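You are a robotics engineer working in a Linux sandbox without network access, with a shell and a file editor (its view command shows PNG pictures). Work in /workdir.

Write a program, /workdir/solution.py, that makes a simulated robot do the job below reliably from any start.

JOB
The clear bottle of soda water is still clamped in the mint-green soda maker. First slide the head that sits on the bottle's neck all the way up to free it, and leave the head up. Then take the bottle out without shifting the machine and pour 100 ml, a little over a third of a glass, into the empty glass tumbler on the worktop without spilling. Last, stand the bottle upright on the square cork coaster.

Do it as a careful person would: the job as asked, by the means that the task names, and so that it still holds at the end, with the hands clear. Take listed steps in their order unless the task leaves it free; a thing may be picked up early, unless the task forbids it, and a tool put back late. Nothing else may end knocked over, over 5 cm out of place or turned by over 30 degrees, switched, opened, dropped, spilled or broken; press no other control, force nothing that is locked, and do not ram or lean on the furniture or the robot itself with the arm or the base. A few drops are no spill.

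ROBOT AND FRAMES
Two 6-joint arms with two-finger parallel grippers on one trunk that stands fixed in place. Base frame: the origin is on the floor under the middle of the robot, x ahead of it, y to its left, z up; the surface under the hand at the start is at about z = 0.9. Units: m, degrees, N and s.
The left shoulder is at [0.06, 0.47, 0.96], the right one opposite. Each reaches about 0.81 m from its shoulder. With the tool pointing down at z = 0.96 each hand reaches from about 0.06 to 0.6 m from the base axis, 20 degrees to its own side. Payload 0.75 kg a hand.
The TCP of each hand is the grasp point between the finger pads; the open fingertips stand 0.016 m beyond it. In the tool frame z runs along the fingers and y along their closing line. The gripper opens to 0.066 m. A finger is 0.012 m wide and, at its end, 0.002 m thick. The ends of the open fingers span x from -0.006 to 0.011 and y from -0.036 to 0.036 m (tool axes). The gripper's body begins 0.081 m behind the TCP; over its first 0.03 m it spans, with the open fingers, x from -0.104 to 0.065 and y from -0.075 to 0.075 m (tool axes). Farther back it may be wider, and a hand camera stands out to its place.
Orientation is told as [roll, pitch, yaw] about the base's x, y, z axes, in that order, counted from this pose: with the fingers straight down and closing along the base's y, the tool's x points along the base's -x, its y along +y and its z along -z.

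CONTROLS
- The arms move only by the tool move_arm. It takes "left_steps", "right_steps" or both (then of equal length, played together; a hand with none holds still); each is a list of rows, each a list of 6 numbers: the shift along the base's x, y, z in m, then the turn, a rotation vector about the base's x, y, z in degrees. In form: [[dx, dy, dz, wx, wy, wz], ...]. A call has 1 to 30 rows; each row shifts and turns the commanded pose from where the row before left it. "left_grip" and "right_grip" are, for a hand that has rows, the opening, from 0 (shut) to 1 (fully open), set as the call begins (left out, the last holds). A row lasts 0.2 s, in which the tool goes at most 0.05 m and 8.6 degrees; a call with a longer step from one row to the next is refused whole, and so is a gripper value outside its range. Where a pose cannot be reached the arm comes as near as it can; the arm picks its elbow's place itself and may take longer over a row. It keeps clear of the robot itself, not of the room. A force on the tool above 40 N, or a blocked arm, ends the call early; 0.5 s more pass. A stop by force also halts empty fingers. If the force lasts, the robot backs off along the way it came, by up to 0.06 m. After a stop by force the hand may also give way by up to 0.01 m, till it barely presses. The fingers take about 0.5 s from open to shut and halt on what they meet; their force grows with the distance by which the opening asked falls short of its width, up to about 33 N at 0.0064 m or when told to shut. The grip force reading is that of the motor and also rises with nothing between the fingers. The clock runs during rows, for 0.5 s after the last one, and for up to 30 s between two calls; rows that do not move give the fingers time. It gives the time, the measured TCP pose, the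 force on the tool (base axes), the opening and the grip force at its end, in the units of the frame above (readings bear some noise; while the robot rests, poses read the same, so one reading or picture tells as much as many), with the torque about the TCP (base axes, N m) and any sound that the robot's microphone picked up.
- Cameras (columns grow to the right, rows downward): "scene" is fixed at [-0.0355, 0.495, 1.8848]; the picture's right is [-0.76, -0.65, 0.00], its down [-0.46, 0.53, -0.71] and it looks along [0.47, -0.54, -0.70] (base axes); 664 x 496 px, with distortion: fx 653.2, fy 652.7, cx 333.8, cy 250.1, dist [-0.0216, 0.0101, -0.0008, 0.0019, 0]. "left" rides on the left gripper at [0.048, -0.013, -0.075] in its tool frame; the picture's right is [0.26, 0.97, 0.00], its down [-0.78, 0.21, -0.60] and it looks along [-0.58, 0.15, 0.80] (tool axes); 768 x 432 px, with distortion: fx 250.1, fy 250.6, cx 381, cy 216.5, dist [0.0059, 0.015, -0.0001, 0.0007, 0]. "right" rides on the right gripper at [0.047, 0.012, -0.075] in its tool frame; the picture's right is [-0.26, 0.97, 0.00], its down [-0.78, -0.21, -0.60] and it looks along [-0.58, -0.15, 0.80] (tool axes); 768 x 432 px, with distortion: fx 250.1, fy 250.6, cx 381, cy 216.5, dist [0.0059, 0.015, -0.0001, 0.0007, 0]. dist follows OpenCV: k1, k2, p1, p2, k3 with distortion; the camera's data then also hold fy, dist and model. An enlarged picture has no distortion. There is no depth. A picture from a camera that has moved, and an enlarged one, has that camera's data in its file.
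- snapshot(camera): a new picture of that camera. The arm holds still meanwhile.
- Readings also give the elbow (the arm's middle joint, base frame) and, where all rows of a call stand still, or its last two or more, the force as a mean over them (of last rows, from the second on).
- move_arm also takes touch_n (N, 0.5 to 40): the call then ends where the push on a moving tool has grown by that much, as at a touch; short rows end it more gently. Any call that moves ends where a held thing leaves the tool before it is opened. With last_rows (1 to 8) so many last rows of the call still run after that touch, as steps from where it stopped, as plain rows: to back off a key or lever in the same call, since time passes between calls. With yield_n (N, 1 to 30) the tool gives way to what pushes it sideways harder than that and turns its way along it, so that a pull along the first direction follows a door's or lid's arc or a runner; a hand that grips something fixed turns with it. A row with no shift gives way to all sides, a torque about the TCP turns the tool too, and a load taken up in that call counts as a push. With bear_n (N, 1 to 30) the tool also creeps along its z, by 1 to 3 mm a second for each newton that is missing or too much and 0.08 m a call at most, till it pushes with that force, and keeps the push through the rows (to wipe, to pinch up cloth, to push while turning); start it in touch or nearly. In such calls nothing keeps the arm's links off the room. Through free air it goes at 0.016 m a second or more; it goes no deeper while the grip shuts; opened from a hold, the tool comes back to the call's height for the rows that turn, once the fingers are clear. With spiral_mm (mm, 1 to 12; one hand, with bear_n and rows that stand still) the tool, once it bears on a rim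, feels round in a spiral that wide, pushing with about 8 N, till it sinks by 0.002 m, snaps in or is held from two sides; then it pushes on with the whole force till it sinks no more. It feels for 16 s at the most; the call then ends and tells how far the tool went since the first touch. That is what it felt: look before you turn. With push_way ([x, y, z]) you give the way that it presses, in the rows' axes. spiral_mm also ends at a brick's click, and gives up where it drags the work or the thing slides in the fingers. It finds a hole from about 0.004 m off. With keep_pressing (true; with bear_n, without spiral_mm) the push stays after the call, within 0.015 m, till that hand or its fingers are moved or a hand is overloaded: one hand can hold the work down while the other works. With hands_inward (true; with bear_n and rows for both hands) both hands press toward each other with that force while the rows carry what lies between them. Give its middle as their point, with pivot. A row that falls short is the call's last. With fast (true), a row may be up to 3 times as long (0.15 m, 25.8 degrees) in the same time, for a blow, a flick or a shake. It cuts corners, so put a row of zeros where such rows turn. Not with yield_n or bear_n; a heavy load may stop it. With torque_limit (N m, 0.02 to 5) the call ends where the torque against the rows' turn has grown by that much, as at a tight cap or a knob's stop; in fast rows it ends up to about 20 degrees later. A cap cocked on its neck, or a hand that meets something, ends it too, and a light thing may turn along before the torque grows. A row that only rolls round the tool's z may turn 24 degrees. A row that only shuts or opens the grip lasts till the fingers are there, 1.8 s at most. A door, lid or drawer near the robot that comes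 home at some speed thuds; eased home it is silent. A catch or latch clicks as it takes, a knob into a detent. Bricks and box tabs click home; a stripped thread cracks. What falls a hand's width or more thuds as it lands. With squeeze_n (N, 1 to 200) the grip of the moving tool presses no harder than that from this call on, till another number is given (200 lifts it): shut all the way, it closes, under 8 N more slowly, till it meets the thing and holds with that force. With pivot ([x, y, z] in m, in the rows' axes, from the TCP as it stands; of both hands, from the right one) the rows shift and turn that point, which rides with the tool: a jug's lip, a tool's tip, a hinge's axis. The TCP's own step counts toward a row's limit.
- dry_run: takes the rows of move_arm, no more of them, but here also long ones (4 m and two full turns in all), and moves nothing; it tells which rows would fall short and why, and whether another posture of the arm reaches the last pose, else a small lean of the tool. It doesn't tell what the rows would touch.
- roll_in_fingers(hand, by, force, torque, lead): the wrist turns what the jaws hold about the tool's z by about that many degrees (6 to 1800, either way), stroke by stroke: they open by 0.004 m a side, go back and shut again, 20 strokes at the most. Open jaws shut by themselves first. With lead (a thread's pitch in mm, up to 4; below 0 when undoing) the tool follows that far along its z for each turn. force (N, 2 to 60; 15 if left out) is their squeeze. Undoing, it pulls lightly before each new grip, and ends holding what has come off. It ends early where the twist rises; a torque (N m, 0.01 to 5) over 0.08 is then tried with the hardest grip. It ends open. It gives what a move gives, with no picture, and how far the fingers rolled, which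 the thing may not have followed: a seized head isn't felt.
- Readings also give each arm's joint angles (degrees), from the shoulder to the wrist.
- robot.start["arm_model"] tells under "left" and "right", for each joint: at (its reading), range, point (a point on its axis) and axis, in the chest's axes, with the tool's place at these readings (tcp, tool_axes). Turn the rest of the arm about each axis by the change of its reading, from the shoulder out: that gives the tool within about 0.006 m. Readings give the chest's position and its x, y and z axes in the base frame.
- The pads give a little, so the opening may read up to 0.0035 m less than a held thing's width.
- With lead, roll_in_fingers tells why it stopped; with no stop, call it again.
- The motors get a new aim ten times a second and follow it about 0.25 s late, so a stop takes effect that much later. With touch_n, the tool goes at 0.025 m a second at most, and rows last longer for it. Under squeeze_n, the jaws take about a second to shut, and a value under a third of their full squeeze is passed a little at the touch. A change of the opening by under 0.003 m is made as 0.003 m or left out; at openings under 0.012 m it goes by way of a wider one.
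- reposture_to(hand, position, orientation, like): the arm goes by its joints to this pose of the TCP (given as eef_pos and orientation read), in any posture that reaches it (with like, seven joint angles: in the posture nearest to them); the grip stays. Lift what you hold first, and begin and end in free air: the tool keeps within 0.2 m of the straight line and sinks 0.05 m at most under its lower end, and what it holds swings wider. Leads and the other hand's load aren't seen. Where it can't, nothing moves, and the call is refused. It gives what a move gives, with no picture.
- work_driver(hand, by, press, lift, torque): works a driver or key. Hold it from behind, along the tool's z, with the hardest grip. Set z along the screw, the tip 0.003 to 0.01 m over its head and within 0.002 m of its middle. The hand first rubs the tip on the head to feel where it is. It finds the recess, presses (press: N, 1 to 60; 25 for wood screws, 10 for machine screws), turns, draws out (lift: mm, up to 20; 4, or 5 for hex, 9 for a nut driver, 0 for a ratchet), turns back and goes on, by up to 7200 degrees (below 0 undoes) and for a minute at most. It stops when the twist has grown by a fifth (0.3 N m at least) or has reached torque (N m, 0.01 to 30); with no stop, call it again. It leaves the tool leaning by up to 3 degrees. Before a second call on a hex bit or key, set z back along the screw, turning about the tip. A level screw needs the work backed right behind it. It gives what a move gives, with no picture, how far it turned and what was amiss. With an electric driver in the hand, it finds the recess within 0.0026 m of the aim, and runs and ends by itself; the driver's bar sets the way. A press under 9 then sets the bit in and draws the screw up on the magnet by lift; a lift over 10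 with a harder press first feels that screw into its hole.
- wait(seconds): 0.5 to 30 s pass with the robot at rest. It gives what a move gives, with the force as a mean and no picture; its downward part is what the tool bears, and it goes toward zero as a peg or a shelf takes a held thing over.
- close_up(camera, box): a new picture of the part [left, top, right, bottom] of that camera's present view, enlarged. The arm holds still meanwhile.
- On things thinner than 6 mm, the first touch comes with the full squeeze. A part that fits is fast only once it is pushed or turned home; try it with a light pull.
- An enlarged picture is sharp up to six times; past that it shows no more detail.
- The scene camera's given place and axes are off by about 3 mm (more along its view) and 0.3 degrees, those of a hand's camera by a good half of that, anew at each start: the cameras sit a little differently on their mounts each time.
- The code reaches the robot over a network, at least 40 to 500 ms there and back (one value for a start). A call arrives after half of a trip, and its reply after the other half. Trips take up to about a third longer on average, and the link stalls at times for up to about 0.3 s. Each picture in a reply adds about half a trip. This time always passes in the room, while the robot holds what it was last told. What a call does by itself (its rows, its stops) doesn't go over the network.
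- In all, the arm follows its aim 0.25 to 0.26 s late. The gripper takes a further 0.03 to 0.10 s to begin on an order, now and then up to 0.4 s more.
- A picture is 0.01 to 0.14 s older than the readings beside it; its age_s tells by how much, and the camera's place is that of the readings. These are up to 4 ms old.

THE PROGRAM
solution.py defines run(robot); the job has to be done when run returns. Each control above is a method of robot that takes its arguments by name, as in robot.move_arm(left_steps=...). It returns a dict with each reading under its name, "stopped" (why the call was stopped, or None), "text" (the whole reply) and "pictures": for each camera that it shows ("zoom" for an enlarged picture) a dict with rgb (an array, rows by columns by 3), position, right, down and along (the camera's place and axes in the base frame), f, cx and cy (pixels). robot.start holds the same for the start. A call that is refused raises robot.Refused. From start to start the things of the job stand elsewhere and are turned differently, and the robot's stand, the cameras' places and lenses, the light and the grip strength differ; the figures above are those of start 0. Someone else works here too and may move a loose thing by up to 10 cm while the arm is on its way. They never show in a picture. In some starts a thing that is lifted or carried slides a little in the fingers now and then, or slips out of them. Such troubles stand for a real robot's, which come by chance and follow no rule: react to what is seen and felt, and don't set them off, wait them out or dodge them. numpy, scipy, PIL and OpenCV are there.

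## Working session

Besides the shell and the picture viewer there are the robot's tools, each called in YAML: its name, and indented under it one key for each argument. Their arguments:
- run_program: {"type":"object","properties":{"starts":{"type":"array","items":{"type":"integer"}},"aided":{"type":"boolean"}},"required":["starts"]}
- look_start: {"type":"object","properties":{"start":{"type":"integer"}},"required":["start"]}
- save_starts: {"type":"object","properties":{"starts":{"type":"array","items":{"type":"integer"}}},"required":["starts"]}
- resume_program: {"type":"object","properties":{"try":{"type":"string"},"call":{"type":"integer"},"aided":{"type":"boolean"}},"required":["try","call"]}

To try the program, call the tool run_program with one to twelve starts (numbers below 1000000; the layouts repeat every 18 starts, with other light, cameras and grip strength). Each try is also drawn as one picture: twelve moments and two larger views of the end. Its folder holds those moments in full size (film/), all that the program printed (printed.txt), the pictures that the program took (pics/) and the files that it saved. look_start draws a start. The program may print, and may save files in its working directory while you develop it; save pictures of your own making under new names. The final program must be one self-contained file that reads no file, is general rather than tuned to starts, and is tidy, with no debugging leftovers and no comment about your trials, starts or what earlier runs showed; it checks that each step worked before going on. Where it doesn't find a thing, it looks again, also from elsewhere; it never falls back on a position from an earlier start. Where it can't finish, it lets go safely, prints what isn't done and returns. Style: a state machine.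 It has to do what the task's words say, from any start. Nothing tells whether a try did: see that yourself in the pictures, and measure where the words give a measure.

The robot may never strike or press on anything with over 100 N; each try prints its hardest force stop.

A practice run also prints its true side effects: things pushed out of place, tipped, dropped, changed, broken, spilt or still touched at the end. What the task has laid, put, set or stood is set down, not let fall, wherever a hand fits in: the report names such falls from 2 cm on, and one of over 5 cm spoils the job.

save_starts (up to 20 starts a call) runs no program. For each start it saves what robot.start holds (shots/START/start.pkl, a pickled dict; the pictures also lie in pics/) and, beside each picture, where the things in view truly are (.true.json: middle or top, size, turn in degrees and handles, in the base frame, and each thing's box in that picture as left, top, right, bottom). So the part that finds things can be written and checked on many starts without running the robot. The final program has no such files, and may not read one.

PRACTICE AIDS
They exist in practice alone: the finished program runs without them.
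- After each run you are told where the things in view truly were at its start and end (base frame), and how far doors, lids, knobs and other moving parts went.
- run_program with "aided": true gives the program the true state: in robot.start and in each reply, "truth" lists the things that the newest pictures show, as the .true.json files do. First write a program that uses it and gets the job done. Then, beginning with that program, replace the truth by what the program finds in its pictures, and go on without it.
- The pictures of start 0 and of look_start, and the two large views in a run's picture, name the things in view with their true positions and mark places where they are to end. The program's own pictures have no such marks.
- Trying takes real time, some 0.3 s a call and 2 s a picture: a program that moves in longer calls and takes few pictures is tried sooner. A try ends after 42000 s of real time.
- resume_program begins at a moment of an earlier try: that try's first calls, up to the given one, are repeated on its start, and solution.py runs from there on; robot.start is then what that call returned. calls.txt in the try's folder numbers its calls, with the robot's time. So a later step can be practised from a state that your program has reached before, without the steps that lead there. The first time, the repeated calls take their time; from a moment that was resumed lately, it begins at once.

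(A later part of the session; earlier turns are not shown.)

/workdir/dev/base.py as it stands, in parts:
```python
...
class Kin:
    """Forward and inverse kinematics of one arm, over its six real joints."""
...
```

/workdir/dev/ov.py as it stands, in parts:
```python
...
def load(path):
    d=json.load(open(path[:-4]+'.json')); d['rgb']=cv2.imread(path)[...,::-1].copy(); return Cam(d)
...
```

```bash
cd /workdir && for s in 4 12 8; do echo == $s; cut -c1-260 runs/011_start$s/log.txt | head -24; done; ls runs/011_start4 runs/011_start4/film runs/011_start4/pics; head -20 runs/011_start4/calls.txt | cut -c1-250
```

```text
== 4
[   0.6182   -0.0254 -120.5722    0.    ] [ 36 136   7] [ 0.2302  0.4594 -0.6491  0.4477 -0.4875  1.1001]
pre: t=15.7 p=[0.5133 0.0358 1.1397] err=[ 0.2 -1.  -0.3] rot=[-0.4  0.3  0.1] q=[ 53.  20.  88.  59. -37.  34.] gap=0.066 F=[ 13. -15.  -1.] head=0.0509 [0.713, 0.19, 0.954] B=[0.589, 0.155, 0.941] tilt=101
at: t=19.6 p=[0.5876 0.0077 1.1411] err=[0.3 0.9 1.1] rot=[-0.2  0.2  0.2] q=[ 48.  34.  65.  68. -28.  22.] gap=0.066 F=[-16.  16.  -2.] head=0.0509 [0.713, 0.19, 0.954] B=[0.589, 0.155, 0.941] tilt=101
up -1 F=0.0: t=20.7 p=[0.586  0.0079 1.1521] err=[-1.3  1.1  3. ] rot=[-0.1 -0.1 -0.1] q=[ 48.  33.  64.  69. -28.  20.] gap=0.066 F=[-2.  1. -9.] head=0.0509 [0.713, 0.19, 0.954] B=[0.589, 0.155, 0.941] tilt=101
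up 6 F=0.0: t=21.8 p=[0.5866 0.0063 1.159 ] err=[-0.7 -0.5 -1.2] rot=[-0.2  0.1  0. ] q=[ 48.  34.  62.  72. -27.  17.] gap=0.066 F=[-15.  16.  -1.] head=0.0509 [0.713, 0.19, 0.954] B=[0.589, 0.155, 0.941] tilt=101
up 17 F=0.0: t=22.9 p=[0.5867 0.0075 1.1703] err=[-0.6  0.7  3.3] rot=[-0.2 -0.2 -0. ] q=[ 48.  33.  61.  75. -27.  14.] gap=0.066 F=[-2.  0. -8.] head=0.0509 [0.713, 0.19, 0.954] B=[0.589, 0.155, 0.941] tilt=101
up 23 F=0.0: t=24.0 p=[0.587  0.0073 1.1759] err=[-0.3  0.5 -2.4] rot=[-0.1  0.   0. ] q=[ 48.  33.  60.  78. -27.  11.] gap=0.066 F=[-16.  14.  -3.] head=0.0509 [0.713, 0.19, 0.954] B=[0.589, 0.155, 0.941] tilt=101
up 31 F=0.4: t=25.1 p=[0.5871 0.007  1.1837] err=[-0.1  0.2 -0.2] rot=[-0.2  0.  -0. ] q=[ 48.  33.  58.  81. -26.   8.] gap=0.066 F=[-16.  14.  -4.] head=0.0509 [0.713, 0.19, 0.954] B=[0.589, 0.155, 0.941] tilt=101
up 38 F=0.2: t=26.1 p=[0.5874 0.0066 1.1912] err=[ 0.1 -0.2 -0.6] rot=[-0.3  0.1 -0. ] q=[ 48.  33.  56.  84. -26.   4.] gap=0.066 F=[-17.  16.  -3.] head=0.0509 [0.713, 0.19, 0.954] B=[0.589, 0.155, 0.941] tilt=101
up 45 F=0.0: t=27.2 p=[0.5876 0.0065 1.1979] err=[ 0.3 -0.3 -1.2] rot=[-0.2  0.1 -0. ] q=[ 48.  33.  55.  86. -26.   1.] gap=0.066 F=[-17.  17.  -4.] head=0.0509 [0.713, 0.19, 0.954] B=[0.589, 0.155, 0.941] tilt=101
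up 52 F=0.1: t=28.3 p=[0.5875 0.0063 1.205 ] err=[ 0.3 -0.5 -1. ] rot=[-0.1  0.2 -0.1] q=[ 48.  34.  53.  90. -26.  -3.] gap=0.066 F=[-15.  14.  -3.] head=0.0509 [0.713, 0.19, 0.954] B=[0.589, 0.155, 0.941] tilt=101
up 60 F=0.1: t=29.4 p=[0.586  0.0079 1.2133] err=[-1.3  1.1  3.3] rot=[-0.1  0.  -0.1] q=[ 48.  33.  53.  92. -26.  -5.] gap=0.066 F=[-2.  1. -7.] head=0.0509 [0.713, 0.19, 0.954] B=[0.589, 0.155, 0.941] tilt=101
down: t=31.5 p=[0.5882 0.0067 1.1918] err=[ 1.  -0.1 -3.2] rot=[-0.3  0.1 -0.1] q=[ 48.  33.  56.  84. -26.   4.] gap=0.066 F=[ 4. -3.  6.] head=0.0509 [0.713, 0.19, 0.954] B=[0.589, 0.155, 0.941] tilt=101
back: t=34.6 p=[0.5133 0.0365 1.195 ] q=[ 53.  18.  81.  70. -32.  20.] gap=0.066 F=[ 14. -16.   3.] head=0.0509 [0.713, 0.19, 0.954] B=[0.589, 0.155, 0.941] tilt=101
pre: t=39.5 p=[0.5128 0.0021 1.0919] err=[ 0.9 -1.  -1.1] rot=[-0.1  0.1  0.2] q=[ 58.  30.  78.  71. -46. 115.] gap=0.066 F=[-7. 10.  1.] head=0.0509 [0.713, 0.19, 0.954] B=[0.589, 0.155, 0.941] tilt=101
[   0.6333   -0.0245 -116.9427    0.055 ] [0 0 0]
at: t=48.6 p=[ 0.6357 -0.0257  1.0907] err=[-0.5 -0.3 -0.3] rot=[ 0.8 -0.4 -0. ] q=[ 49.  57.  30.  94. -34.  83.] gap=0.066 F=[ 18. -21.  -5.] head=0.0508 [0.74, 0.197, 0.954] B=[0.62, 0.153, 0.94] tilt=102
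shut: t=51.0 p=[ 0.6346 -0.0272  1.0904] err=[-1.6 -1.9 -0.6] rot=[ 0.9 -0.3 -0.3] q=[ 49.  57.  30.  94. -34.  83.] gap=0.0 F=[ 10. -11.  -4.] head=0.0508 [0.74, 0.197, 0.954] B=[0.62, 0.153, 0.94] tilt=102
lift: t=53.6 p=[ 0.6389 -0.023   1.1153] err=[2.7 2.3 2.3] rot=[-0.3 -0.1 -0. ] q=[ 49.  60.  20. 104. -34.  72.] gap=0.0 F=[-10.   8.   3.] head=0.0508 [0.742, 0.197, 0.954] B=[0.622, 0.154, 0.94] tilt=102
out: t=57.7 p=[0.5094 0.0111 1.1219] err=[-1.3  2.8  8.9] rot=[-0.4 -1.  -0.3] q=[ 58.  27.  80.  71. -45. 114.] gap=0.0 F=[ 12. -18.  -0.] head=0.0508 [0.742, 0.197, 0.954] B=[0.622, 0.154, 0.94] tilt=102
tilt 0: t=58.6 p=[0.5087 0.0079 1.1361] err=[-1.9 -0.5  3.1] rot=[ 0.3 -0.6 -0.5] q=[ 58.  26.  77.  74. -44. 108.] gap=0.0 F=[-2.  1. -8.] head=0.0508 [0.742, 0.197, 0.954] B=[0.622, 0.154, 0.94] tilt=102
tilt 30: t=61.3 p=[0.5092 0.0094 1.1381] err=[-1.5  1.   5.1] rot=[-0.2 -0.5  0.3] q=[ 58.  26.  77.  75. -44. 138.] gap=0.0 F=[-9. 14. -3.] head=0.0508 [0.742, 0.197, 0.954] B=[0.622, 0.154, 0.94] tilt=102
tilt 55: t=63.6 p=[0.5174 0.0155 1.1331] err=[6.8 7.2 0.1] rot=[-0.  -0.1  0.7] q=[ 57.  27.  77.  75. -44. 164.] gap=0.0 F=[-0. -1.  6.] head=0.0508 [0.742, 0.197, 0.954] B=[0.622, 0.154, 0.94] tilt=102
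tilt 30: t=66.7 p=[0.5103 0.0075 1.1327] err=[-0.3 -0.8 -0.3] rot=[-0.4  0.3 -0.1] q=[ 58.  27.  77.  76. -44. 138.] gap=0.0 F=[-11.  16.  -2.] head=0.0508 [0.742, 0.197, 0.954] B=[0.622, 0.154, 0.94] tilt=102
== 12
[0.5098 0.1653 0.1571 0.    ] [277 270  86] [-0.3506 -0.8089  0.5786  1.8079 -2.3442  0.2047]
pre: t=16.1 p=[0.4241 0.153  1.1404] err=[0.4 0.7 0.4] rot=[-0.2 -0.2  0.1] q=[ 53.  -3. 120.  48. -40.  47.] gap=0.0659 F=[-8. 10. -3.] head=0.055 [0.511, 0.15, 1.139] B=[0.511, 0.165, 1.01] tilt=0
at: t=21.3 p=[0.498  0.1229 1.1399] err=[ 0.1  0.6 -0.1] rot=[ 0.3 -0.1  0.2] q=[ 47.   9. 105.  44. -33.  48.] gap=0.0659 F=[-0.  2.  3.] head=0.055 [0.511, 0.15, 1.139] B=[0.511, 0.165, 1.01] tilt=0
up -6 F=0.0: t=22.4 p=[0.4968 0.121  1.1473] err=[-1.1 -1.2 -0.6] rot=[ 0.2  0.1 -0.2] q=[ 47.   8. 104.  45. -32.  47.] gap=0.0659 F=[ -1.   0. -10.] head=0.055 [0.511, 0.15, 1.139] B=[0.511, 0.165, 1.01] tilt=0
up -1 F=0.0: t=23.6 p=[0.498  0.1211 1.1521] err=[ 0.1 -1.2 -3.3] rot=[ 0.3  0.4 -0.4] q=[ 47.   8. 103.  46. -31.  46.] gap=0.0659 F=[ -2.   0. -11.] head=0.055 [0.511, 0.15, 1.139] B=[0.511, 0.165, 1.01] tilt=0
up -0 F=0.7: t=24.7 p=[0.4983 0.1214 1.1529] err=[ 0.4 -0.9 -7.2] rot=[ 0.5  0.9 -0. ] q=[ 47.   8. 103.  48. -30.  44.] gap=0.0659 F=[ -3.   2. -13.] head=0.055 [0.511, 0.15, 1.139] B=[0.511, 0.165, 1.01] tilt=0
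up -0 F=2.5: t=25.8 p=[0.4982 0.1211 1.1526] err=[ 0.3 -1.1 -8.2] rot=[ 0.1  1.1 -0.1] q=[ 47.   8. 103.  48. -30.  44.] gap=0.0659 F=[ -3.   0. -14.] head=0.055 [0.511, 0.15, 1.139] B=[0.511, 0.165, 1.011] tilt=0
up -0 F=4.5: t=26.9 p=[0.4984 0.121  1.1529] err=[ 0.5 -1.3 -7.7] rot=[ 0.4  1.1 -0.1] q=[ 47.   8. 102.  48. -30.  44.] gap=0.0662 F=[  0.  -1. -15.] head=0.0549 [0.512, 0.15, 1.139] B=[0.512, 0.165, 1.011] tilt=0
up 0 F=6.5: t=28.1 p=[0.498  0.1204 1.1535] err=[ 0.1 -1.9 -7.5] rot=[ 0.2  1.1 -0.2] q=[ 47.   8. 102.  48. -30.  44.] gap=0.0662 F=[ -2.  -1. -20.] head=0.0543 [0.511, 0.15, 1.14] B=[0.512, 0.165, 1.011] tilt=0
up 1 F=8.5: t=29.2 p=[0.4986 0.1207 1.1542] err=[ 0.7 -1.6 -7.3] rot=[ 0.2  1.1 -0.2] q=[ 47.   8. 102.  48. -30.  44.] gap=0.0662 F=[ -5.  -1. -24.] head=0.0536 [0.512, 0.15, 1.14] B=[0.512, 0.165, 1.011] tilt=0
up 2 F=10.4: t=30.4 p=[0.4982 0.12   1.1547] err=[ 0.3 -2.3 -7.5] rot=[ 0.3  1.  -0.2] q=[ 47.   8. 102.  48. -30.  44.] gap=0.0662 F=[ -1.  -3. -22.] head=0.053 [0.512, 0.15, 1.141] B=[0.512, 0.165, 1.011] tilt=0
up 5 F=12.3: t=31.5 p=[0.4986 0.1202 1.1584] err=[ 0.7 -2.  -4.3] rot=[ 0.2  0.7 -0. ] q=[ 47.   8. 102.  49. -30.  43.] gap=0.0662 F=[ -1.  -2. -26.] head=0.0496 [0.512, 0.149, 1.145] B=[0.512, 0.165, 1.011] tilt=0
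up 7 F=13.3: t=32.6 p=[0.499  0.1183 1.1598] err=[ 1.1 -4.  -6.6] rot=[ 0.6  0.9 -0.6] q=[ 47.   8. 101.  49. -29.  42.] gap=0.0662 F=[  4. -10. -25.] head=0.0487 [0.513, 0.148, 1.146] B=[0.513, 0.164, 1.012] tilt=1
up 7 F=15.0: t=33.8 p=[0.4994 0.1198 1.1599] err=[ 1.5 -2.5 -7.9] rot=[ 0.5  0.7 -0.1] q=[ 47.   8. 101.  49. -30.  42.] gap=0.0662 F=[ 23. -23. -18.] head=0.0477 [0.513, 0.149, 1.147] B=[0.513, 0.164, 1.011] tilt=0
up 7 F=17.0: t=34.9 p=[0.4991 0.1204 1.1603] err=[ 1.2 -1.9 -7.6] rot=[ 0.6  0.6 -0.1] q=[ 47.   8. 102.  49. -30.  42.] gap=0.0662 F=[ 19. -22. -20.] head=0.0474 [0.513, 0.15, 1.147] B=[0.513, 0.165, 1.011] tilt=0
up 14 F=18.9: t=36.0 p=[0.5    0.12   1.1666] err=[ 2.1 -2.3 -1.7] rot=[-0.1  0.   0.1] q=[ 47.   8. 101.  49. -30.  42.] gap=0.0662 F=[  8. -12. -31.] head=0.0409 [0.514, 0.149, 1.154] B=[0.514, 0.164, 1.012] tilt=0
up 16 F=19.2: t=37.1 p=[0.5013 0.1194 1.1687] err=[ 3.4 -2.9 -5.9] rot=[0.3 0.6 0.2] q=[ 47.   8. 100.  52. -29.  40.] gap=0.0662 F=[ 13. -17. -32.] head=0.0387 [0.515, 0.148, 1.156] B=[0.514, 0.164, 1.012] tilt=1
up 12 F=20.6: t=38.7 p=[0.5004 0.1199 1.1649] err=[  2.5  -2.4 -11.8] rot=[1.3 0.8 0.1] q=[ 47.   8. 100.  52. -29.  39.] gap=0.0659 F=[ 6. -6.  5.] head=0.0387 [0.514, 0.15, 1.155] B=[0.515, 0.164, 1.01] tilt=0
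up 13 F=22.6: t=39.9 p=[0.5004 0.1221 1.1661] err=[ 2.5 -0.2 -6.8] rot=[0.7 0.2 0.8] q=[ 47.   8. 101.  51. -30.  40.] gap=0.0659 F=[ 8. -8.  4.] head=0.0387 [0.514, 0.15, 1.155] B=[0.515, 0.164, 1.01] tilt=0
up 16 F=24.4: t=41.2 p=[0.5006 0.1211 1.1685] err=[ 2.7 -1.2 -5.6] rot=[0.2 0.3 0.6] q=[ 47.   8. 100.  51. -30.  40.] gap=0.0659 F=[ 2. -3. -6.] head=0.0387 [0.514, 0.15, 1.155] B=[0.515, 0.164, 1.01] tilt=0
up 16 F=25.0: t=42.3 p=[0.4998 0.1206 1.1689] err=[ 1.9 -1.7 -7.7] rot=[0.8 0.1 0.6] q=[ 47.   8. 100.  52. -30.  39.] gap=0.0659 F=[  0.  -1. -10.] head=0.0387 [0.514, 0.15, 1.155] B=[0.515, 0.164, 1.01] tilt=0
up 16 F=25.0: t=43.6 p=[0.4998 0.1202 1.1685] err=[ 1.9 -2.1 -8.3] rot=[0.8 0.6 0.3] q=[ 47.   7. 100.  52. -29.  39.] gap=0.0659 F=[  1.  -0. -10.] head=0.0387 [0.514, 0.15, 1.155] B=[0.515, 0.164, 1.01] tilt=0
up 13 F=25.0: t=44.8 p=[0.4985 0.12   1.1664] err=[  0.6  -2.3 -10.1] rot=[1.2 0.7 0.2] q=[ 47.   7. 101.  52. -29.  39.] gap=0.0659 F=[ 12. -12.   1.] head=0.0387 [0.514, 0.15, 1.155] B=[0.515, 0.164, 1.01] tilt=0
up 14 F=25.0: t=45.9 p=[0.4993 0.1233 1.1673] err=[ 1.4  1.  -7.1] rot=[0.7 0.2 1. ] q=[ 47.   7. 101.  52. -30.  39.] gap=0.0659 F=[ 11. -10.   2.] head=0.0387 [0.514, 0.15, 1.155] B=[0.515, 0.164, 1.01] tilt=0
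== 8
[ 0.5504  0.1738 -0.0575  0.    ] [283 307  62] [-0.7624 -1.1311  1.1872  2.9619  0.3156 -0.9134]
pre: t=14.8 p=[0.4646 0.1615 1.1417] err=[0.5 0.7 1.7] rot=[-0.2 -0.1 -0.1] q=[ 48.   1. 115.  41. -38.  52.] gap=0.066 F=[-10.   9.  -2.] head=0.055 [0.561, 0.15, 1.139] B=[0.561, 0.165, 1.01] tilt=0
at: t=19.6 p=[0.5392 0.1312 1.1398] err=[ 0.9  0.4 -0.2] rot=[-0.1 -0.1 -0.2] q=[ 43.  14.  98.  38. -32.  53.] gap=0.066 F=[ 1. -2.  7.] head=0.055 [0.561, 0.15, 1.139] B=[0.561, 0.165, 1.01] tilt=0
up -6 F=0.0: t=20.6 p=[0.5388 0.1294 1.1473] err=[ 0.4 -1.4 -0.6] rot=[ 0.2  0.2 -0.1] q=[ 43.  13.  97.  41. -30.  50.] gap=0.066 F=[ 1. -1. -8.] head=0.055 [0.561, 0.15, 1.139] B=[0.561, 0.165, 1.01] tilt=0
up -1 F=0.0: t=21.6 p=[0.5394 0.1302 1.152 ] err=[ 1.  -0.6 -3.3] rot=[0.4 0.3 0.2] q=[ 43.  13.  96.  43. -30.  48.] gap=0.066 F=[  0.  -2. -10.] head=0.055 [0.561, 0.15, 1.139] B=[0.561, 0.165, 1.01] tilt=0
up -1 F=0.7: t=22.6 p=[0.5397 0.1296 1.152 ] err=[ 1.3 -1.2 -8. ] rot=[ 0.6  0.9 -0.1] q=[ 43.  13.  96.  44. -29.  47.] gap=0.066 F=[ -1.  -3. -13.] head=0.055 [0.561, 0.15, 1.139] B=[0.561, 0.165, 1.01] tilt=0
up -1 F=2.7: t=23.6 p=[0.5398 0.1295 1.1523] err=[ 1.5 -1.3 -7.7] rot=[ 0.3  1.1 -0.1] q=[ 43.  13.  96.  44. -29.  47.] gap=0.066 F=[  1.  -3. -12.] head=0.055 [0.561, 0.15, 1.139] B=[0.561, 0.165, 1.011] tilt=0
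up -1 F=4.7: t=24.6 p=[0.5399 0.1296 1.1522] err=[ 1.5 -1.2 -8.1] rot=[ 0.4  1.1 -0. ] q=[ 43.  13.  96.  44. -29.  47.] gap=0.066 F=[ -2.  -2. -18.] head=0.055 [0.561, 0.15, 1.139] B=[0.561, 0.165, 1.011] tilt=0
up 0 F=6.7: t=25.6 p=[0.5394 0.1294 1.1532] err=[ 1.1 -1.4 -7. ] rot=[ 0.2  1.1 -0.2] q=[ 43.  13.  96.  44. -29.  48.] gap=0.066 F=[  0.  -4. -18.] head=0.0549 [0.561, 0.15, 1.139] B=[0.561, 0.165, 1.011] tilt=0
up 1 F=8.5: t=26.5 p=[0.5397 0.1297 1.1536] err=[ 1.4 -1.1 -7.6] rot=[ 0.7  0.9 -0. ] q=[ 43.  13.  95.  44. -29.  46.] gap=0.066 F=[ -2.  -2. -25.] head=0.0549 [0.561, 0.15, 1.139] B=[0.562, 0.165, 1.01] tilt=0
up 1 F=10.5: t=27.5 p=[0.5396 0.1295 1.1538] err=[ 1.3 -1.3 -7.8] rot=[ 0.2  1.  -0.1] q=[ 43.  13.  95.  44. -29.  47.] gap=0.066 F=[  6.  -6. -21.] head=0.0549 [0.561, 0.15, 1.14] B=[0.561, 0.165, 1.012] tilt=0
up 2 F=12.5: t=28.5 p=[0.5392 0.1287 1.1545] err=[ 0.8 -2.1 -7.3] rot=[ 0.4  0.9 -0.2] q=[ 43.  13.  95.  44. -29.  47.] gap=0.066 F=[  4.  -5. -25.] head=0.0548 [0.561, 0.149, 1.14] B=[0.561, 0.166, 1.012] tilt=1
up 2 F=14.4: t=29.5 p=[0.5394 0.1289 1.155 ] err=[ 1.1 -1.9 -7.5] rot=[ 0.5  0.9 -0. ] q=[ 43.  13.  95.  44. -29.  46.] gap=0.066 F=[  4.  -8. -29.] head=0.0548 [0.561, 0.149, 1.141] B=[0.561, 0.166, 1.013] tilt=1
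up 4 F=16.3: t=30.5 p=[0.5397 0.1287 1.1567] err=[ 1.3 -2.1 -6.3] rot=[ 0.5  0.7 -0. ] q=[ 43.  13.  95.  44. -29.  46.] gap=0.066 F=[  6.  -7. -30.] head=0.0547 [0.561, 0.148, 1.144] B=[0.561, 0.168, 1.016] tilt=2
up 6 F=17.9: t=31.5 p=[0.5396 0.128  1.1592] err=[ 1.2 -2.8 -5.5] rot=[0.6 0.3 0. ] q=[ 43.  13.  95.  44. -29.  46.] gap=0.066 F=[  7. -10. -31.] head=0.0547 [0.561, 0.148, 1.147] B=[0.561, 0.17, 1.02] tilt=3
runs/011_start4:
D.pkl
calls.txt
film
film.png
log.txt
pics
printed.txt
solution.py

runs/011_start4/film:
00_0s.png
01_7s.png
02_16s.png
03_21s.png
04_26s.png
05_31s.png
06_45s.png
07_51s.png
08_58s.png
09_64s.png
10_69s.png
11_70s.png

runs/011_start4/pics:
000_left.json
000_left.png
000_right.json
000_right.png
000_scene.json
000_scene.png
001_zoom.json
001_zoom.png
003_left.json
003_left.png
006_left.json
006_left.png
008_left.json
008_left.png
029_left.json
029_left.png
030_zoom.json
030_zoom.png
039_left.json
039_left.png
047_left.json
047_left.png
048_zoom.json
048_zoom.png
052_left.json
052_left.png
1 0.3 s close_up
2 4.6 s reposture_to
3 4.8 s snapshot
4 6.8 s reposture_to
5 7.0 s snapshot
6 10.0 s reposture_to
7 10.2 s snapshot
8 15.7 s move_arm
9 18.6 s move_arm
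10 19.6 s move_arm
11 20.7 s move_arm
12 21.8 s move_arm
13 22.9 s move_arm
14 24.0 s move_arm
15 25.1 s move_arm
16 26.1 s move_arm
17 27.2 s move_arm
18 28.3 s move_arm
19 29.4 s move_arm
20 31.5 s move_arm
```

View /workdir/runs/011_start4/pics/000_scene.png

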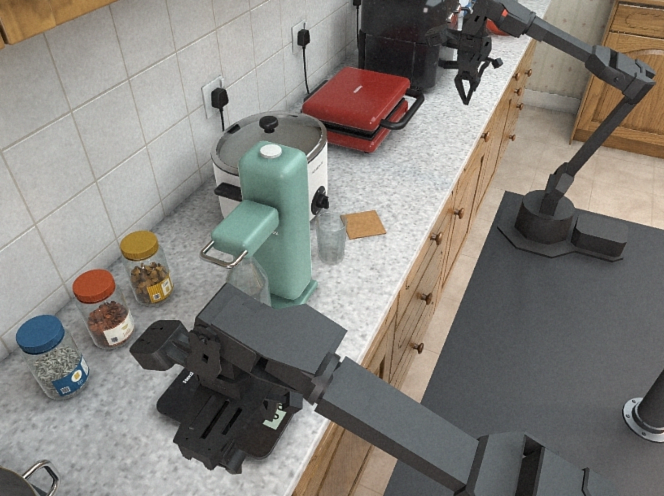

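View /workdir/runs/010_start0/film.png

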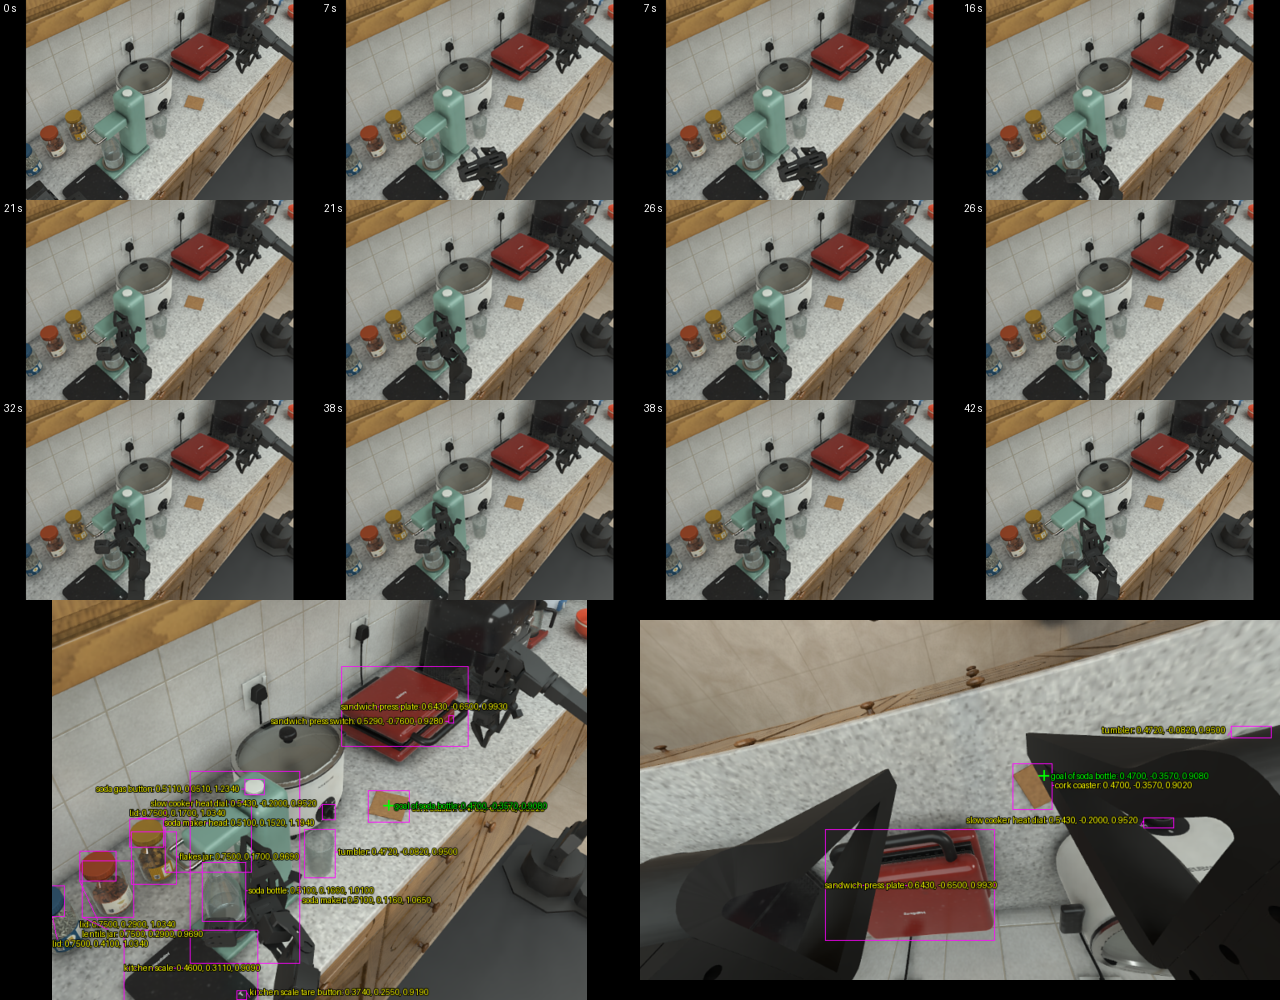

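```bash
cd /workdir && for r in 010_start0 011_start3 011_start13 011_start7; do echo == $r; grep -E '^(up|at|down|back)' runs/$r/log.txt | head -22 | sed -E 's/ t=[0-9.]+ p=\[[^]]*\]//; s/rot=\[[^]]*\]//; s/gap=[0-9.]+//; s/q=\[[^]]*\]//' | cut -c1-200; done; python3 -c "
import json
d=json.load(open('shots/0/pics/000_scene.true.json'))
for t in (d if isinstance(d,list) else d.get('things',d)): print(t)
" | cut -c1-400 | head -20
```

```text
== 010_start0
== 011_start3
at: err=[ 0.3  0.1 -1. ]    F=[13. -5. -0.] head=0.055 [0.561, 0.25, 1.139] B=[0.561, 0.265, 1.01] tilt=0
up -6 F=0.0: err=[-0.5  0.4  0.4]    F=[  1.   1. -10.] head=0.055 [0.561, 0.25, 1.139] B=[0.561, 0.265, 1.01] tilt=0
up -4 F=0.0: err=[ 1.3  0.5 -6. ]    F=[ -2.   1. -14.] head=0.055 [0.561, 0.25, 1.139] B=[0.561, 0.265, 1.01] tilt=0
up -3 F=1.5: err=[ 1.6  0.  -7.3]    F=[ -2.   0. -15.] head=0.055 [0.561, 0.25, 1.139] B=[0.561, 0.265, 1.01] tilt=0
up -4 F=3.4: err=[ 2.1  0.5 -8.9]    F=[  2.  -2. -15.] head=0.0549 [0.561, 0.25, 1.139] B=[0.561, 0.265, 1.011] tilt=0
up -1 F=5.4: err=[ 1.9  0.6 -5.5]    F=[  7.  -4. -13.] head=0.0531 [0.562, 0.25, 1.14] B=[0.562, 0.265, 1.011] tilt=0
up -1 F=6.7: err=[ 2.3  0.7 -7.8]    F=[  4.  -2. -21.] head=0.0528 [0.562, 0.25, 1.141] B=[0.562, 0.265, 1.01] tilt=0
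up 4 F=8.7: err=[ 2.   1.  -2.7]    F=[  4.  -3. -19.] head=0.0474 [0.562, 0.25, 1.146] B=[0.562, 0.265, 1.01] tilt=0
up 9 F=9.2: err=[ 2.3  1.2 -3.1]    F=[  5.  -1. -23.] head=0.0424 [0.562, 0.25, 1.151] B=[0.562, 0.265, 1.01] tilt=0
up 16 F=9.9: err=[ 1.2  1.6 -1. ]    F=[  6.  -4. -21.] head=0.0359 [0.561, 0.25, 1.158] B=[0.561, 0.265, 1.011] tilt=0
up 26 F=9.9: err=[0.9 1.2 1.9]    F=[  0.  -0. -23.] head=0.0261 [0.561, 0.251, 1.168] B=[0.561, 0.265, 1.01] tilt=0
up 32 F=9.0: err=[ 0.8  0.9 -1.8]    F=[  2.  -3. -22.] head=0.0198 [0.561, 0.25, 1.174] B=[0.561, 0.265, 1.011] tilt=0
up 38 F=9.3: err=[ 1.3  1.8 -1.7]    F=[  2.  -3. -23.] head=0.0139 [0.561, 0.251, 1.18] B=[0.561, 0.265, 1.01] tilt=0
up 46 F=9.5: err=[ 1.3  1.2 -0.8]    F=[  2.  -2. -22.] head=0.0066 [0.561, 0.251, 1.187] B=[0.561, 0.265, 1.01] tilt=0
up 52 F=9.4: err=[ 1.5  1.5 -1.2]    F=[  2.  -4. -21.] head=-0.0 [0.561, 0.25, 1.194] B=[0.561, 0.265, 1.011] tilt=0
up 52 F=9.5: err=[ 2.   1.5 -5.2]    F=[  1.  -2. -23.] head=-0.0 [0.561, 0.25, 1.194] B=[0.561, 0.265, 1.011] tilt=0
up 52 F=10.7: err=[ 1.9  0.8 -5.1]    F=[  2.  -3. -24.] head=-0.0 [0.561, 0.249, 1.194] B=[0.56, 0.265, 1.011] tilt=0
up 54 F=12.0: err=[ 0.  -1.8 -2.5]    F=[  2.  -2. -23.] head=-0.0 [0.559, 0.247, 1.196] B=[0.559, 0.264, 1.013] tilt=1
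up 54 F=12.4: err=[-0.3 -2.6 -2.5]    F=[  5.  -9. -22.] head=-0.0 [0.559, 0.246, 1.197] B=[0.559, 0.264, 1.014] tilt=1
up 54 F=12.9: err=[ 0.  -2.1 -3.1]    F=[  4.  -7. -24.] head=-0.0 [0.559, 0.246, 1.196] B=[0.559, 0.264, 1.013] tilt=1
up 55 F=13.5: err=[ 0.2 -2.  -2.3]    F=[  6.  -5. -22.] head=-0.0 [0.558, 0.246, 1.197] B=[0.559, 0.265, 1.014] tilt=1
up 53 F=13.9: err=[ 1.4  1.9 -4.4]    F=[ 25. -13. -10.] head=-0.0 [0.56, 0.251, 1.195] B=[0.56, 0.267, 1.012] tilt=1
== 011_start13
at: err=[ 0.6 -0.5  0.4]    F=[ 12. -12.  -3.] head=0.055 [0.511, 0.15, 1.139] B=[0.511, 0.165, 1.01] tilt=0
up -6 F=0.0: err=[ 0.8  0.9 -1.8]    F=[ 0. -1. -8.] head=0.055 [0.511, 0.15, 1.139] B=[0.511, 0.165, 1.01] tilt=0
up -0 F=0.2: err=[-0.2  1.2 -1.8]    F=[ -2.   2. -12.] head=0.055 [0.511, 0.15, 1.139] B=[0.511, 0.165, 1.01] tilt=0
up -1 F=0.5: err=[ 1.   0.9 -8.5]    F=[ -4.   1. -14.] head=0.055 [0.511, 0.15, 1.139] B=[0.511, 0.165, 1.01] tilt=0
up 0 F=2.5: err=[ 0.5  0.7 -7.3]    F=[  2.  -1. -16.] head=0.055 [0.511, 0.15, 1.139] B=[0.511, 0.165, 1.01] tilt=0
up 0 F=4.4: err=[ 0.6  0.6 -7.7]    F=[  0.   2. -17.] head=0.0549 [0.511, 0.15, 1.139] B=[0.511, 0.165, 1.011] tilt=0
up 0 F=6.4: err=[ 0.7  0.8 -8.3]    F=[ -3.   2. -21.] head=0.0549 [0.511, 0.15, 1.139] B=[0.511, 0.165, 1.011] tilt=0
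up 1 F=8.4: err=[ 0.5 -0.1 -6.7]    F=[ -3.  -0. -22.] head=0.0545 [0.511, 0.149, 1.14] B=[0.511, 0.164, 1.012] tilt=0
up 3 F=10.1: err=[-0.1 -1.5 -6.8]    F=[ -3.   1. -26.] head=0.0536 [0.51, 0.148, 1.142] B=[0.51, 0.164, 1.012] tilt=1
up 5 F=11.8: err=[ 0.1 -1.3 -5.4]    F=[ -2.   0. -27.] head=0.0517 [0.511, 0.148, 1.144] B=[0.511, 0.165, 1.013] tilt=1
up 6 F=13.1: err=[ 0.1 -1.7 -7.4]    F=[ -0.  -5. -28.] head=0.0504 [0.511, 0.148, 1.145] B=[0.511, 0.164, 1.013] tilt=1
up 8 F=15.1: err=[ 0.2 -2.2 -5.6]    F=[  3.  -8. -28.] head=0.0482 [0.511, 0.147, 1.148] B=[0.511, 0.164, 1.013] tilt=1
up 9 F=16.4: err=[ 0.3 -2.9 -7. ]    F=[  4. -11. -33.] head=0.0471 [0.511, 0.147, 1.149] B=[0.511, 0.164, 1.014] tilt=1
up 12 F=18.2: err=[ 0.5 -3.1 -4.8]    F=[  6. -13. -32.] head=0.0453 [0.512, 0.146, 1.151] B=[0.512, 0.164, 1.014] tilt=1
up 16 F=19.4: err=[ 0.8 -5.1 -4.6]    F=[  9. -14. -34.] head=0.0418 [0.512, 0.144, 1.156] B=[0.512, 0.163, 1.015] tilt=2
== 011_start7
at: err=[0.3 0.4 0.7]    F=[-14.   6.  -3.] head=0.055 [0.561, 0.25, 1.139] B=[0.561, 0.265, 1.01] tilt=0
up -5 F=0.0: err=[-0.2 -0.  -0.7]    F=[  1.   0. -10.] head=0.055 [0.561, 0.25, 1.139] B=[0.561, 0.265, 1.01] tilt=0
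up -0 F=0.0: err=[ 0.3  0.5 -3.1]    F=[ -2.  -2. -11.] head=0.055 [0.561, 0.25, 1.139] B=[0.561, 0.265, 1.01] tilt=0
up 1 F=0.6: err=[ 0.6  0.2 -7.2]    F=[ -6.   5. -15.] head=0.055 [0.561, 0.25, 1.139] B=[0.561, 0.265, 1.01] tilt=0
up 0 F=2.5: err=[ 0.9 -0.5 -8.5]    F=[ -4.   1. -17.] head=0.055 [0.562, 0.25, 1.139] B=[0.562, 0.265, 1.01] tilt=0
up 1 F=4.5: err=[ 1.1 -0.6 -7.2]    F=[  1.   0. -15.] head=0.055 [0.562, 0.25, 1.139] B=[0.562, 0.265, 1.011] tilt=0
up 1 F=6.3: err=[ 0.9 -1.  -8.2]    F=[ -2.   0. -20.] head=0.0549 [0.562, 0.249, 1.139] B=[0.562, 0.265, 1.011] tilt=0
up 1 F=8.3: err=[ 0.4 -1.8 -7.6]    F=[  5.  -1. -20.] head=0.0549 [0.561, 0.248, 1.14] B=[0.561, 0.264, 1.012] tilt=1
up 3 F=10.3: err=[-0.1 -3.4 -6.7]    F=[  1.  -4. -24.] head=0.0548 [0.561, 0.247, 1.141] B=[0.561, 0.264, 1.013] tilt=1
up 3 F=12.0: err=[-0.1 -2.5 -7.3]    F=[ -2.  -2. -30.] head=0.0545 [0.561, 0.248, 1.142] B=[0.561, 0.265, 1.013] tilt=1
up 4 F=13.9: err=[ 0.5 -1.4 -7.5]    F=[ -0.  -1. -31.] head=0.0541 [0.561, 0.249, 1.142] B=[0.561, 0.266, 1.014] tilt=1
up 7 F=15.9: err=[ 0.7 -2.4 -5.2]    F=[  3.  -2. -31.] head=0.0519 [0.561, 0.248, 1.146] B=[0.561, 0.266, 1.015] tilt=2
up 7 F=17.1: err=[ 2.  -1.4 -7.4]    F=[  4.  -6. -35.] head=0.0514 [0.562, 0.249, 1.147] B=[0.562, 0.267, 1.015] tilt=2
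up 11 F=19.0: err=[ 1.7 -3.2 -4.6]    F=[  6.  -8. -37.] head=0.0485 [0.562, 0.247, 1.15] B=[0.562, 0.267, 1.016] tilt=2
up 12 F=20.1: err=[ 3.1 -2.7 -6.2]    F=[ 12.  -9. -37.] head=0.047 [0.563, 0.248, 1.152] B=[0.563, 0.267, 1.017] tilt=2
{'name': 'soda maker head', 'centre': [0.511, 0.15, 1.139], 'handles': [[0.511, 0.235, 1.14]], 'moves': 'slides', 'axis': [0.0, 0.0, -1.0], 'now': 0.055, 'shut_open': [0.0, 0.055], 'box': [149, 275, 251, 360]}
{'name': 'soda bottle', 'centre': [0.511, 0.165, 1.01], 'size': [0.076, 0.073, 0.189], 'yaw': 90.0, 'tilt': 0, 'foot_top_z': [0.916, 1.105], 'box': [186, 337, 241, 419]}
{'name': 'tumbler', 'centre': [0.472, -0.082, 0.95], 'size': [0.068, 0.068, 0.1], 'yaw': -30.0, 'tilt': 0, 'foot_top_z': [0.9, 1.0], 'box': [313, 284, 351, 344]}
{'name': 'cork coaster', 'centre': [0.47, -0.357, 0.902], 'size': [0.09, 0.09, 0.005], 'yaw': 23.0, 'tilt': 0, 'foot_top_z': [0.9, 0.905], 'box': [392, 236, 443, 275]}
{'name': 'kitchen scale tare button', 'centre': [0.374, 0.255, 0.919], 'handles': [[0.374, 0.255, 0.921]], 'moves': 'slides', 'axis': [0.0, 0.0, -1.0], 'now': -0.0, 'shut_open': [0.0, 0.002], 'box': [229, 484, 241, 495]}
{'name': 'kitchen scale', 'centre': [0.46, 0.31, 0.909], 'size': [0.17, 0.22, 0.018], 'yaw': -90.0, 'tilt': 0, 'foot_top_z': [0.9, 0.918], 'box': [90, 408, 255, 503]}
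{'name': 'stand mixer beater', 'centre': [0.55, 0.7, 1.031], 'moves': 'turns', 'axis': [0.0, 0.0, 1.0], 'pivot': [0.55, 0.7, 1.088], 'now': 0.0, 'shut_open': [0.0, 180.0]}
{'name': 'mixer bowl', 'centre': [0.55, 0.682, 1.016], 'size': [0.237, 0.2, 0.15], 'yaw': -90.0, 'tilt': 0, 'foot_top_z': [0.94, 1.091], 'handles': [[0.55, 0.57, 1.04]]}
{'name': 'stand mixer head', 'centre': [0.631, 0.7, 1.186], 'handles': [[0.454, 0.7, 1.188]], 'moves': 'turns', 'axis': [0.0, 1.0, 0.0], 'pivot': [0.755, 0.7, 1.132], 'now': -0.0, 'shut_open': [0.0, 50.0]}
{'name': 'slow cooker heat dial', 'centre': [0.543, -0.2, 0.952], 'handles': [[0.544, -0.2, 0.952]], 'moves': 'turns', 'axis': [-1.0, 0.0, 0.0], 'pivot': [0.553, -0.2, 0.952], 'now': 210.0, 'shut_open': [210.0, 0.0], 'box': [335, 253, 351, 272]}
{'name': 'sandwich press plate', 'centre': [0.643, -0.65, 0.993], 'handles': [[0.483, -0.65, 0.985]], 'moves': 'turns', 'axis': [0.0, 1.0, 0.0], 'pivot': [0.784, -0.65, 0.971], 'now': -0.0, 'shut_open': [0.0, 100.0], 'box': [359, 82, 516, 181]}
{'name': 'sandwich press switch', 'centre': [0.529, -0.76, 0.928], 'handles': [[0.527, -0.76, 0.921]], 'moves': 'turns', 'axis': [0.0, -1.0, 0.0], 'pivot': [0.531, -0.76, 0.928], 'now': -7.0, 'shut_open': [-7.0, 7.0], 'box': [492, 143, 498, 152]}grep: runs/010_start0/log.txt: No such file or directory
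```

```bash
cd /workdir
for s in 7 8 12 13 3; do tail -3 runs/011_start$s/printed.txt | cut -c1-400; done; cat dev/ov.py dev/g1.py; python3 - <<'E'
import pickle,numpy as np
exec(open('/workdir/dev/base.py').read())
st=pickle.load(open('/workdir/shots/0/start.pkl','rb'))
K=Kin(st,'right')
np.set_printoptions(suppress=True,precision=4)
print(K.at,K.range,K.point,K.axis,K.tcp,K.axes,sep='\n')
E
```

```text
  File "solution.py", line 436, in send
    raise Halt(f"the {self.side} arm was stopped: {reply['stopped']}")
<run_path>.Halt: the left arm was stopped: stopped in row 2 (left hand): the force on the tool passed its limit at 40 N (the readings are from after the stop); the commanded pose is now the measured one
  File "solution.py", line 436, in send
    raise Halt(f"the {self.side} arm was stopped: {reply['stopped']}")
<run_path>.Halt: the left arm was stopped: stopped in row 2 (left hand): the arm was blocked (hand on something outside); the commanded pose is now the measured one
  File "solution.py", line 436, in send
    raise Halt(f"the {self.side} arm was stopped: {reply['stopped']}")
<run_path>.Halt: the left arm was stopped: stopped in row 7 (left hand): the force on the tool passed its limit at 40 N (the readings are from after the stop); the commanded pose is now the measured one
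  File "solution.py", line 436, in send
    raise Halt(f"the {self.side} arm was stopped: {reply['stopped']}")
<run_path>.Halt: the left arm was stopped: stopped in row 2 (left hand): the force on the tool passed its limit at 40 N (the readings are from after the stop); the commanded pose is now the measured one
  File "solution.py", line 478, in go
    raise Halt(f'the {self.side} arm cannot reach that way')
<run_path>.Halt: the left arm cannot reach that way
import sys,json,pickle
sys.path.insert(0,'/workdir/dev')
from base import *
np.set_printoptions(suppress=True,precision=4,linewidth=160)
def load(path):
    d=json.load(open(path[:-4]+'.json')); d['rgb']=cv2.imread(path)[...,::-1].copy(); return Cam(d)
def poly(img,cam,P,col=(255,0,0),closed=True,s=1):
    uv=cam.project(P); cv2.polylines(img,[np.round(((uv+0.5)*s-0.5)*16).astype(np.int32)],closed,col,1,cv2.LINE_AA,4)
def circ(c,r,n=48):
    a=np.linspace(0,2*np.pi,n,endpoint=False); return np.asarray(c)+r*np.c_[np.cos(a),np.sin(a),0*a]
def save(path,img): cv2.imwrite(path,img[...,::-1])
import sys; sys.path.insert(0,'/workdir/dev')
from ov import *
exec(open('/workdir/dev/reg.py').read())
def rect(c,origin,u,v,ur,vr,px=0.00025,grid=0.01):
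    us=np.arange(*ur,px); vs=np.arange(vr[1],vr[0],-px)
    P=origin+us[None,:,None]*u+vs[:,None,None]*v
    im=sample(c,c.rgb,P).copy()
    for a in np.arange(np.ceil(ur[0]/grid),ur[1]/grid)*grid:
        x=int((a-ur[0])/px); im[::4,x]=(255,0,0); cv2.putText(im,'%d'%round(a*1000),(x-8,12),0,0.35,(255,255,0))
    for a in np.arange(np.ceil(vr[0]/grid),vr[1]/grid)*grid:
        y=min(int((vr[1]-a)/px),len(im)-1); im[y,::4]=(255,0,0); cv2.putText(im,'%d'%round(a*1000),(0,y),0,0.35,(255,255,0))
    return im
def like(z,c,c2):
    z=copy.copy(z); z.pos=c2.pos; z.R=z.R@c.R.T@c2.R; return z
if __name__=='__main__':
    st,S,D=pickle.load(open('runs/008_start0/cal.pkl','rb'))
    W=Worktop([Cam(st['pictures']['scene'])]+[Cam(s) for s in S])
    c=load('runs/005_start0/pics/011_left.png'); c2,P,uv=W.locate(c); print(len(P),c2.pos-c.pos)
    B=np.array([.511+.0015,.165+.001,0.9]); d=unit((B-c2.pos)*[1,1,0]); u=np.cross(d,UP); print(np.linalg.norm((B-c2.pos)[:2]),c2.pos)
    a=rect(like(load('runs/005_start0/pics/012_zoom.png'),c,c2),B,u,UP,(-.06,.06),(0,.24))
    b=rect(like(load('runs/005_start0/pics/014_zoom.png'),c,c2),B,u,UP,(-.06,.06),(0,.24))
    e=rect(c2,B,np.array([0,-1.,0]),UP,(-.10,.10),(0.04,.28))
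    save('pics/z.png',np.hstack([a[:960],b[:960],e[:960]]))
[ -0.06 -19.25  90.77   0.1  108.94   0.14]
[[-175.  175.]
 [-104.   70.]
 [   2.  178.]
 [-175.  175.]
 [-105.  126.]
 [-175.  175.]]
[[ 0.0601 -0.4699  0.9118]
 [ 0.0601 -0.4699  0.9599]
 [ 0.0174 -0.4699  1.2628]
 [ 0.2071 -0.4701  1.3262]
 [ 0.3019 -0.4702  1.3578]
 [ 0.3011 -0.47    1.2531]]
[[ 0.      0.      1.    ]
 [ 0.0011  1.      0.    ]
 [ 0.0011  1.      0.    ]
 [ 0.9484 -0.001   0.317 ]
 [ 0.0005  1.      0.0017]
 [-0.008   0.0017 -1.    ]]
[ 0.3004 -0.4698  1.1581]
[[-1.      0.0037 -0.0072]
 [ 0.0037  1.      0.0017]
 [ 0.0072  0.0017 -1.    ]]
```

```bash
cd /workdir && ls runs/010_start0/pics runs/011_start7/pics runs/009_start0/pics; cat dev/mont.py; cat tab.py
```

```text
runs/009_start0/pics:
000_left.json
000_left.png
000_right.json
000_right.png
000_scene.json
000_scene.png
001_zoom.json
001_zoom.png
002_zoom.json
002_zoom.png
004_left.json
004_left.png
007_left.json
007_left.png
009_left.json
009_left.png
014_zoom.json
014_zoom.png
017_left.json
017_left.png
028_zoom.json
028_zoom.png
037_left.json
037_left.png
038_zoom.json
038_zoom.png
041_left.json
041_left.png
043_left.json
043_left.png
044_zoom.json
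044_zoom.png
047_left.json
047_left.png
048_zoom.json
048_zoom.png
050_left.json
050_left.png
051_zoom.json
051_zoom.png

runs/010_start0/pics:
000_left.json
000_left.png
000_right.json
000_right.png
000_scene.json
000_scene.png
001_zoom.json
001_zoom.png
003_left.json
003_left.png
006_left.json
006_left.png
008_left.json
008_left.png
012_left.json
012_left.png
013_zoom.json
013_zoom.png
034_zoom.json
034_zoom.png

runs/011_start7/pics:
000_left.json
000_left.png
000_right.json
000_right.png
000_scene.json
000_scene.png
001_zoom.json
001_zoom.png
003_left.json
003_left.png
006_left.json
006_left.png
008_left.json
008_left.png
import sys,glob
from PIL import Image
out,cols,scale=sys.argv[1],int(sys.argv[2]),float(sys.argv[3])
fs=[f for a in sys.argv[4:] for f in sorted(glob.glob(a))]
ims=[Image.open(f).convert('RGB') for f in fs]
ims=[i.resize((int(i.width*scale),int(i.height*scale)),Image.LANCZOS) for i in ims]
w,h=max(i.width for i in ims),max(i.height for i in ims)
W=Image.new('RGB',(w*cols,h*((len(ims)+cols-1)//cols)))
for j,i in enumerate(ims): W.paste(i,(w*(j%cols),h*(j//cols)))
W.save(out); print(len(fs),W.size)
import json,pickle,sys,numpy as np
for i in range(18):
    s=pickle.load(open(f'shots/{i}/start.pkl','rb'))
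    T={}
    for c in ['scene','left','right']:
        for t in json.load(open(f'shots/{i}/pics/000_{c}.true.json'))['things']: T.setdefault(t['name'],t)
    print('==',i,'cam',s['pictures']['scene']['position'],s['pictures']['scene']['along'],s['pictures']['scene']['rgb'].shape, 'L',s['left_eef_pos'],'R',s['right_eef_pos'],s['chest position'])
    for n,t in T.items():
        if n in('soda maker head','soda bottle','tumbler','cork coaster','kitchen scale'):
            print('   ',n,{k:v for k,v in t.items() if k not in('name','moves','tilt')})
    print('    other',[(n,t['centre']) for n,t in T.items() if n not in('soda maker head','soda bottle','tumbler','cork coaster','kitchen scale')])
```

```bash
cd /workdir && python3 dev/mont.py pics/a.png 2 1 runs/010_start0/pics/001_zoom.png runs/010_start0/pics/013_zoom.png runs/010_start0/pics/034_zoom.png runs/010_start0/pics/012_left.png; python3 - <<'E'
import json
for i in range(18):
    T={}
    for c in ['scene','left','right']:
        for t in json.load(open(f'shots/{i}/pics/000_{c}.true.json'))['things']: T.setdefault(t['name'],t)
    B=T.get('soda bottle',T['soda maker head'])['centre']
    print(i,B[:2],T.get('tumbler',{}).get('centre'),T.get('cork coaster',{}).get('centre'),T.get('cork coaster',{}).get('yaw'))
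E
```

```text
4 (1536, 996)
0 [0.511, 0.165] [0.472, -0.082, 0.95] [0.47, -0.357, 0.902] 23.0
1 [0.511, 0.265] [0.343, 0.12, 0.95] [0.454, -0.231, 0.902] -60.0
2 [0.511, 0.265] [0.428, 0.03, 0.95] [0.389, -0.271, 0.902] 58.0
3 [0.561, 0.265] [0.494, 0.017, 0.95] [0.467, -0.098, 0.902] -108.0
4 [0.511, 0.165] [0.467, -0.088, 0.95] [0.447, -0.219, 0.902] 129.0
5 [0.511, 0.165] [0.38, 0.014, 0.95] [0.355, -0.21, 0.902] 174.0
6 [0.561, 0.265] [0.431, 0.015, 0.95] [0.486, -0.134, 0.902] 55.0
7 [0.561, 0.265] [0.517, -0.046, 0.95] [0.476, -0.201, 0.902] -36.0
8 [0.561, 0.165] [0.421, -0.05, 0.95] [0.425, -0.249, 0.902] 143.0
9 [0.511, 0.165] [0.367, -0.123, 0.95] [0.401, -0.316, 0.902] -19.0
10 [0.561, 0.265] [0.441, 0.06, 0.95] [0.484, -0.124, 0.902] 131.0
11 [0.561, 0.265] [0.394, 0.063, 0.95] [0.467, -0.153, 0.902] 156.0
12 [0.511, 0.165] [0.463, -0.104, 0.95] [0.399, -0.374, 0.902] 73.0
13 [0.511, 0.165] [0.419, -0.113, 0.95] [0.427, -0.368, 0.902] 101.0
14 [0.561, 0.215] [0.412, 0.068, 0.95] [0.451, -0.21, 0.902] 139.0
15 [0.561, 0.165] [0.401, -0.006, 0.95] [0.407, -0.194, 0.902] 84.0
16 [0.561, 0.165] [0.443, 0.007, 0.95] [0.513, -0.292, 0.902] -167.0
17 [0.511, 0.165] [0.444, -0.067, 0.95] [0.385, -0.319, 0.902] -139.0
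```

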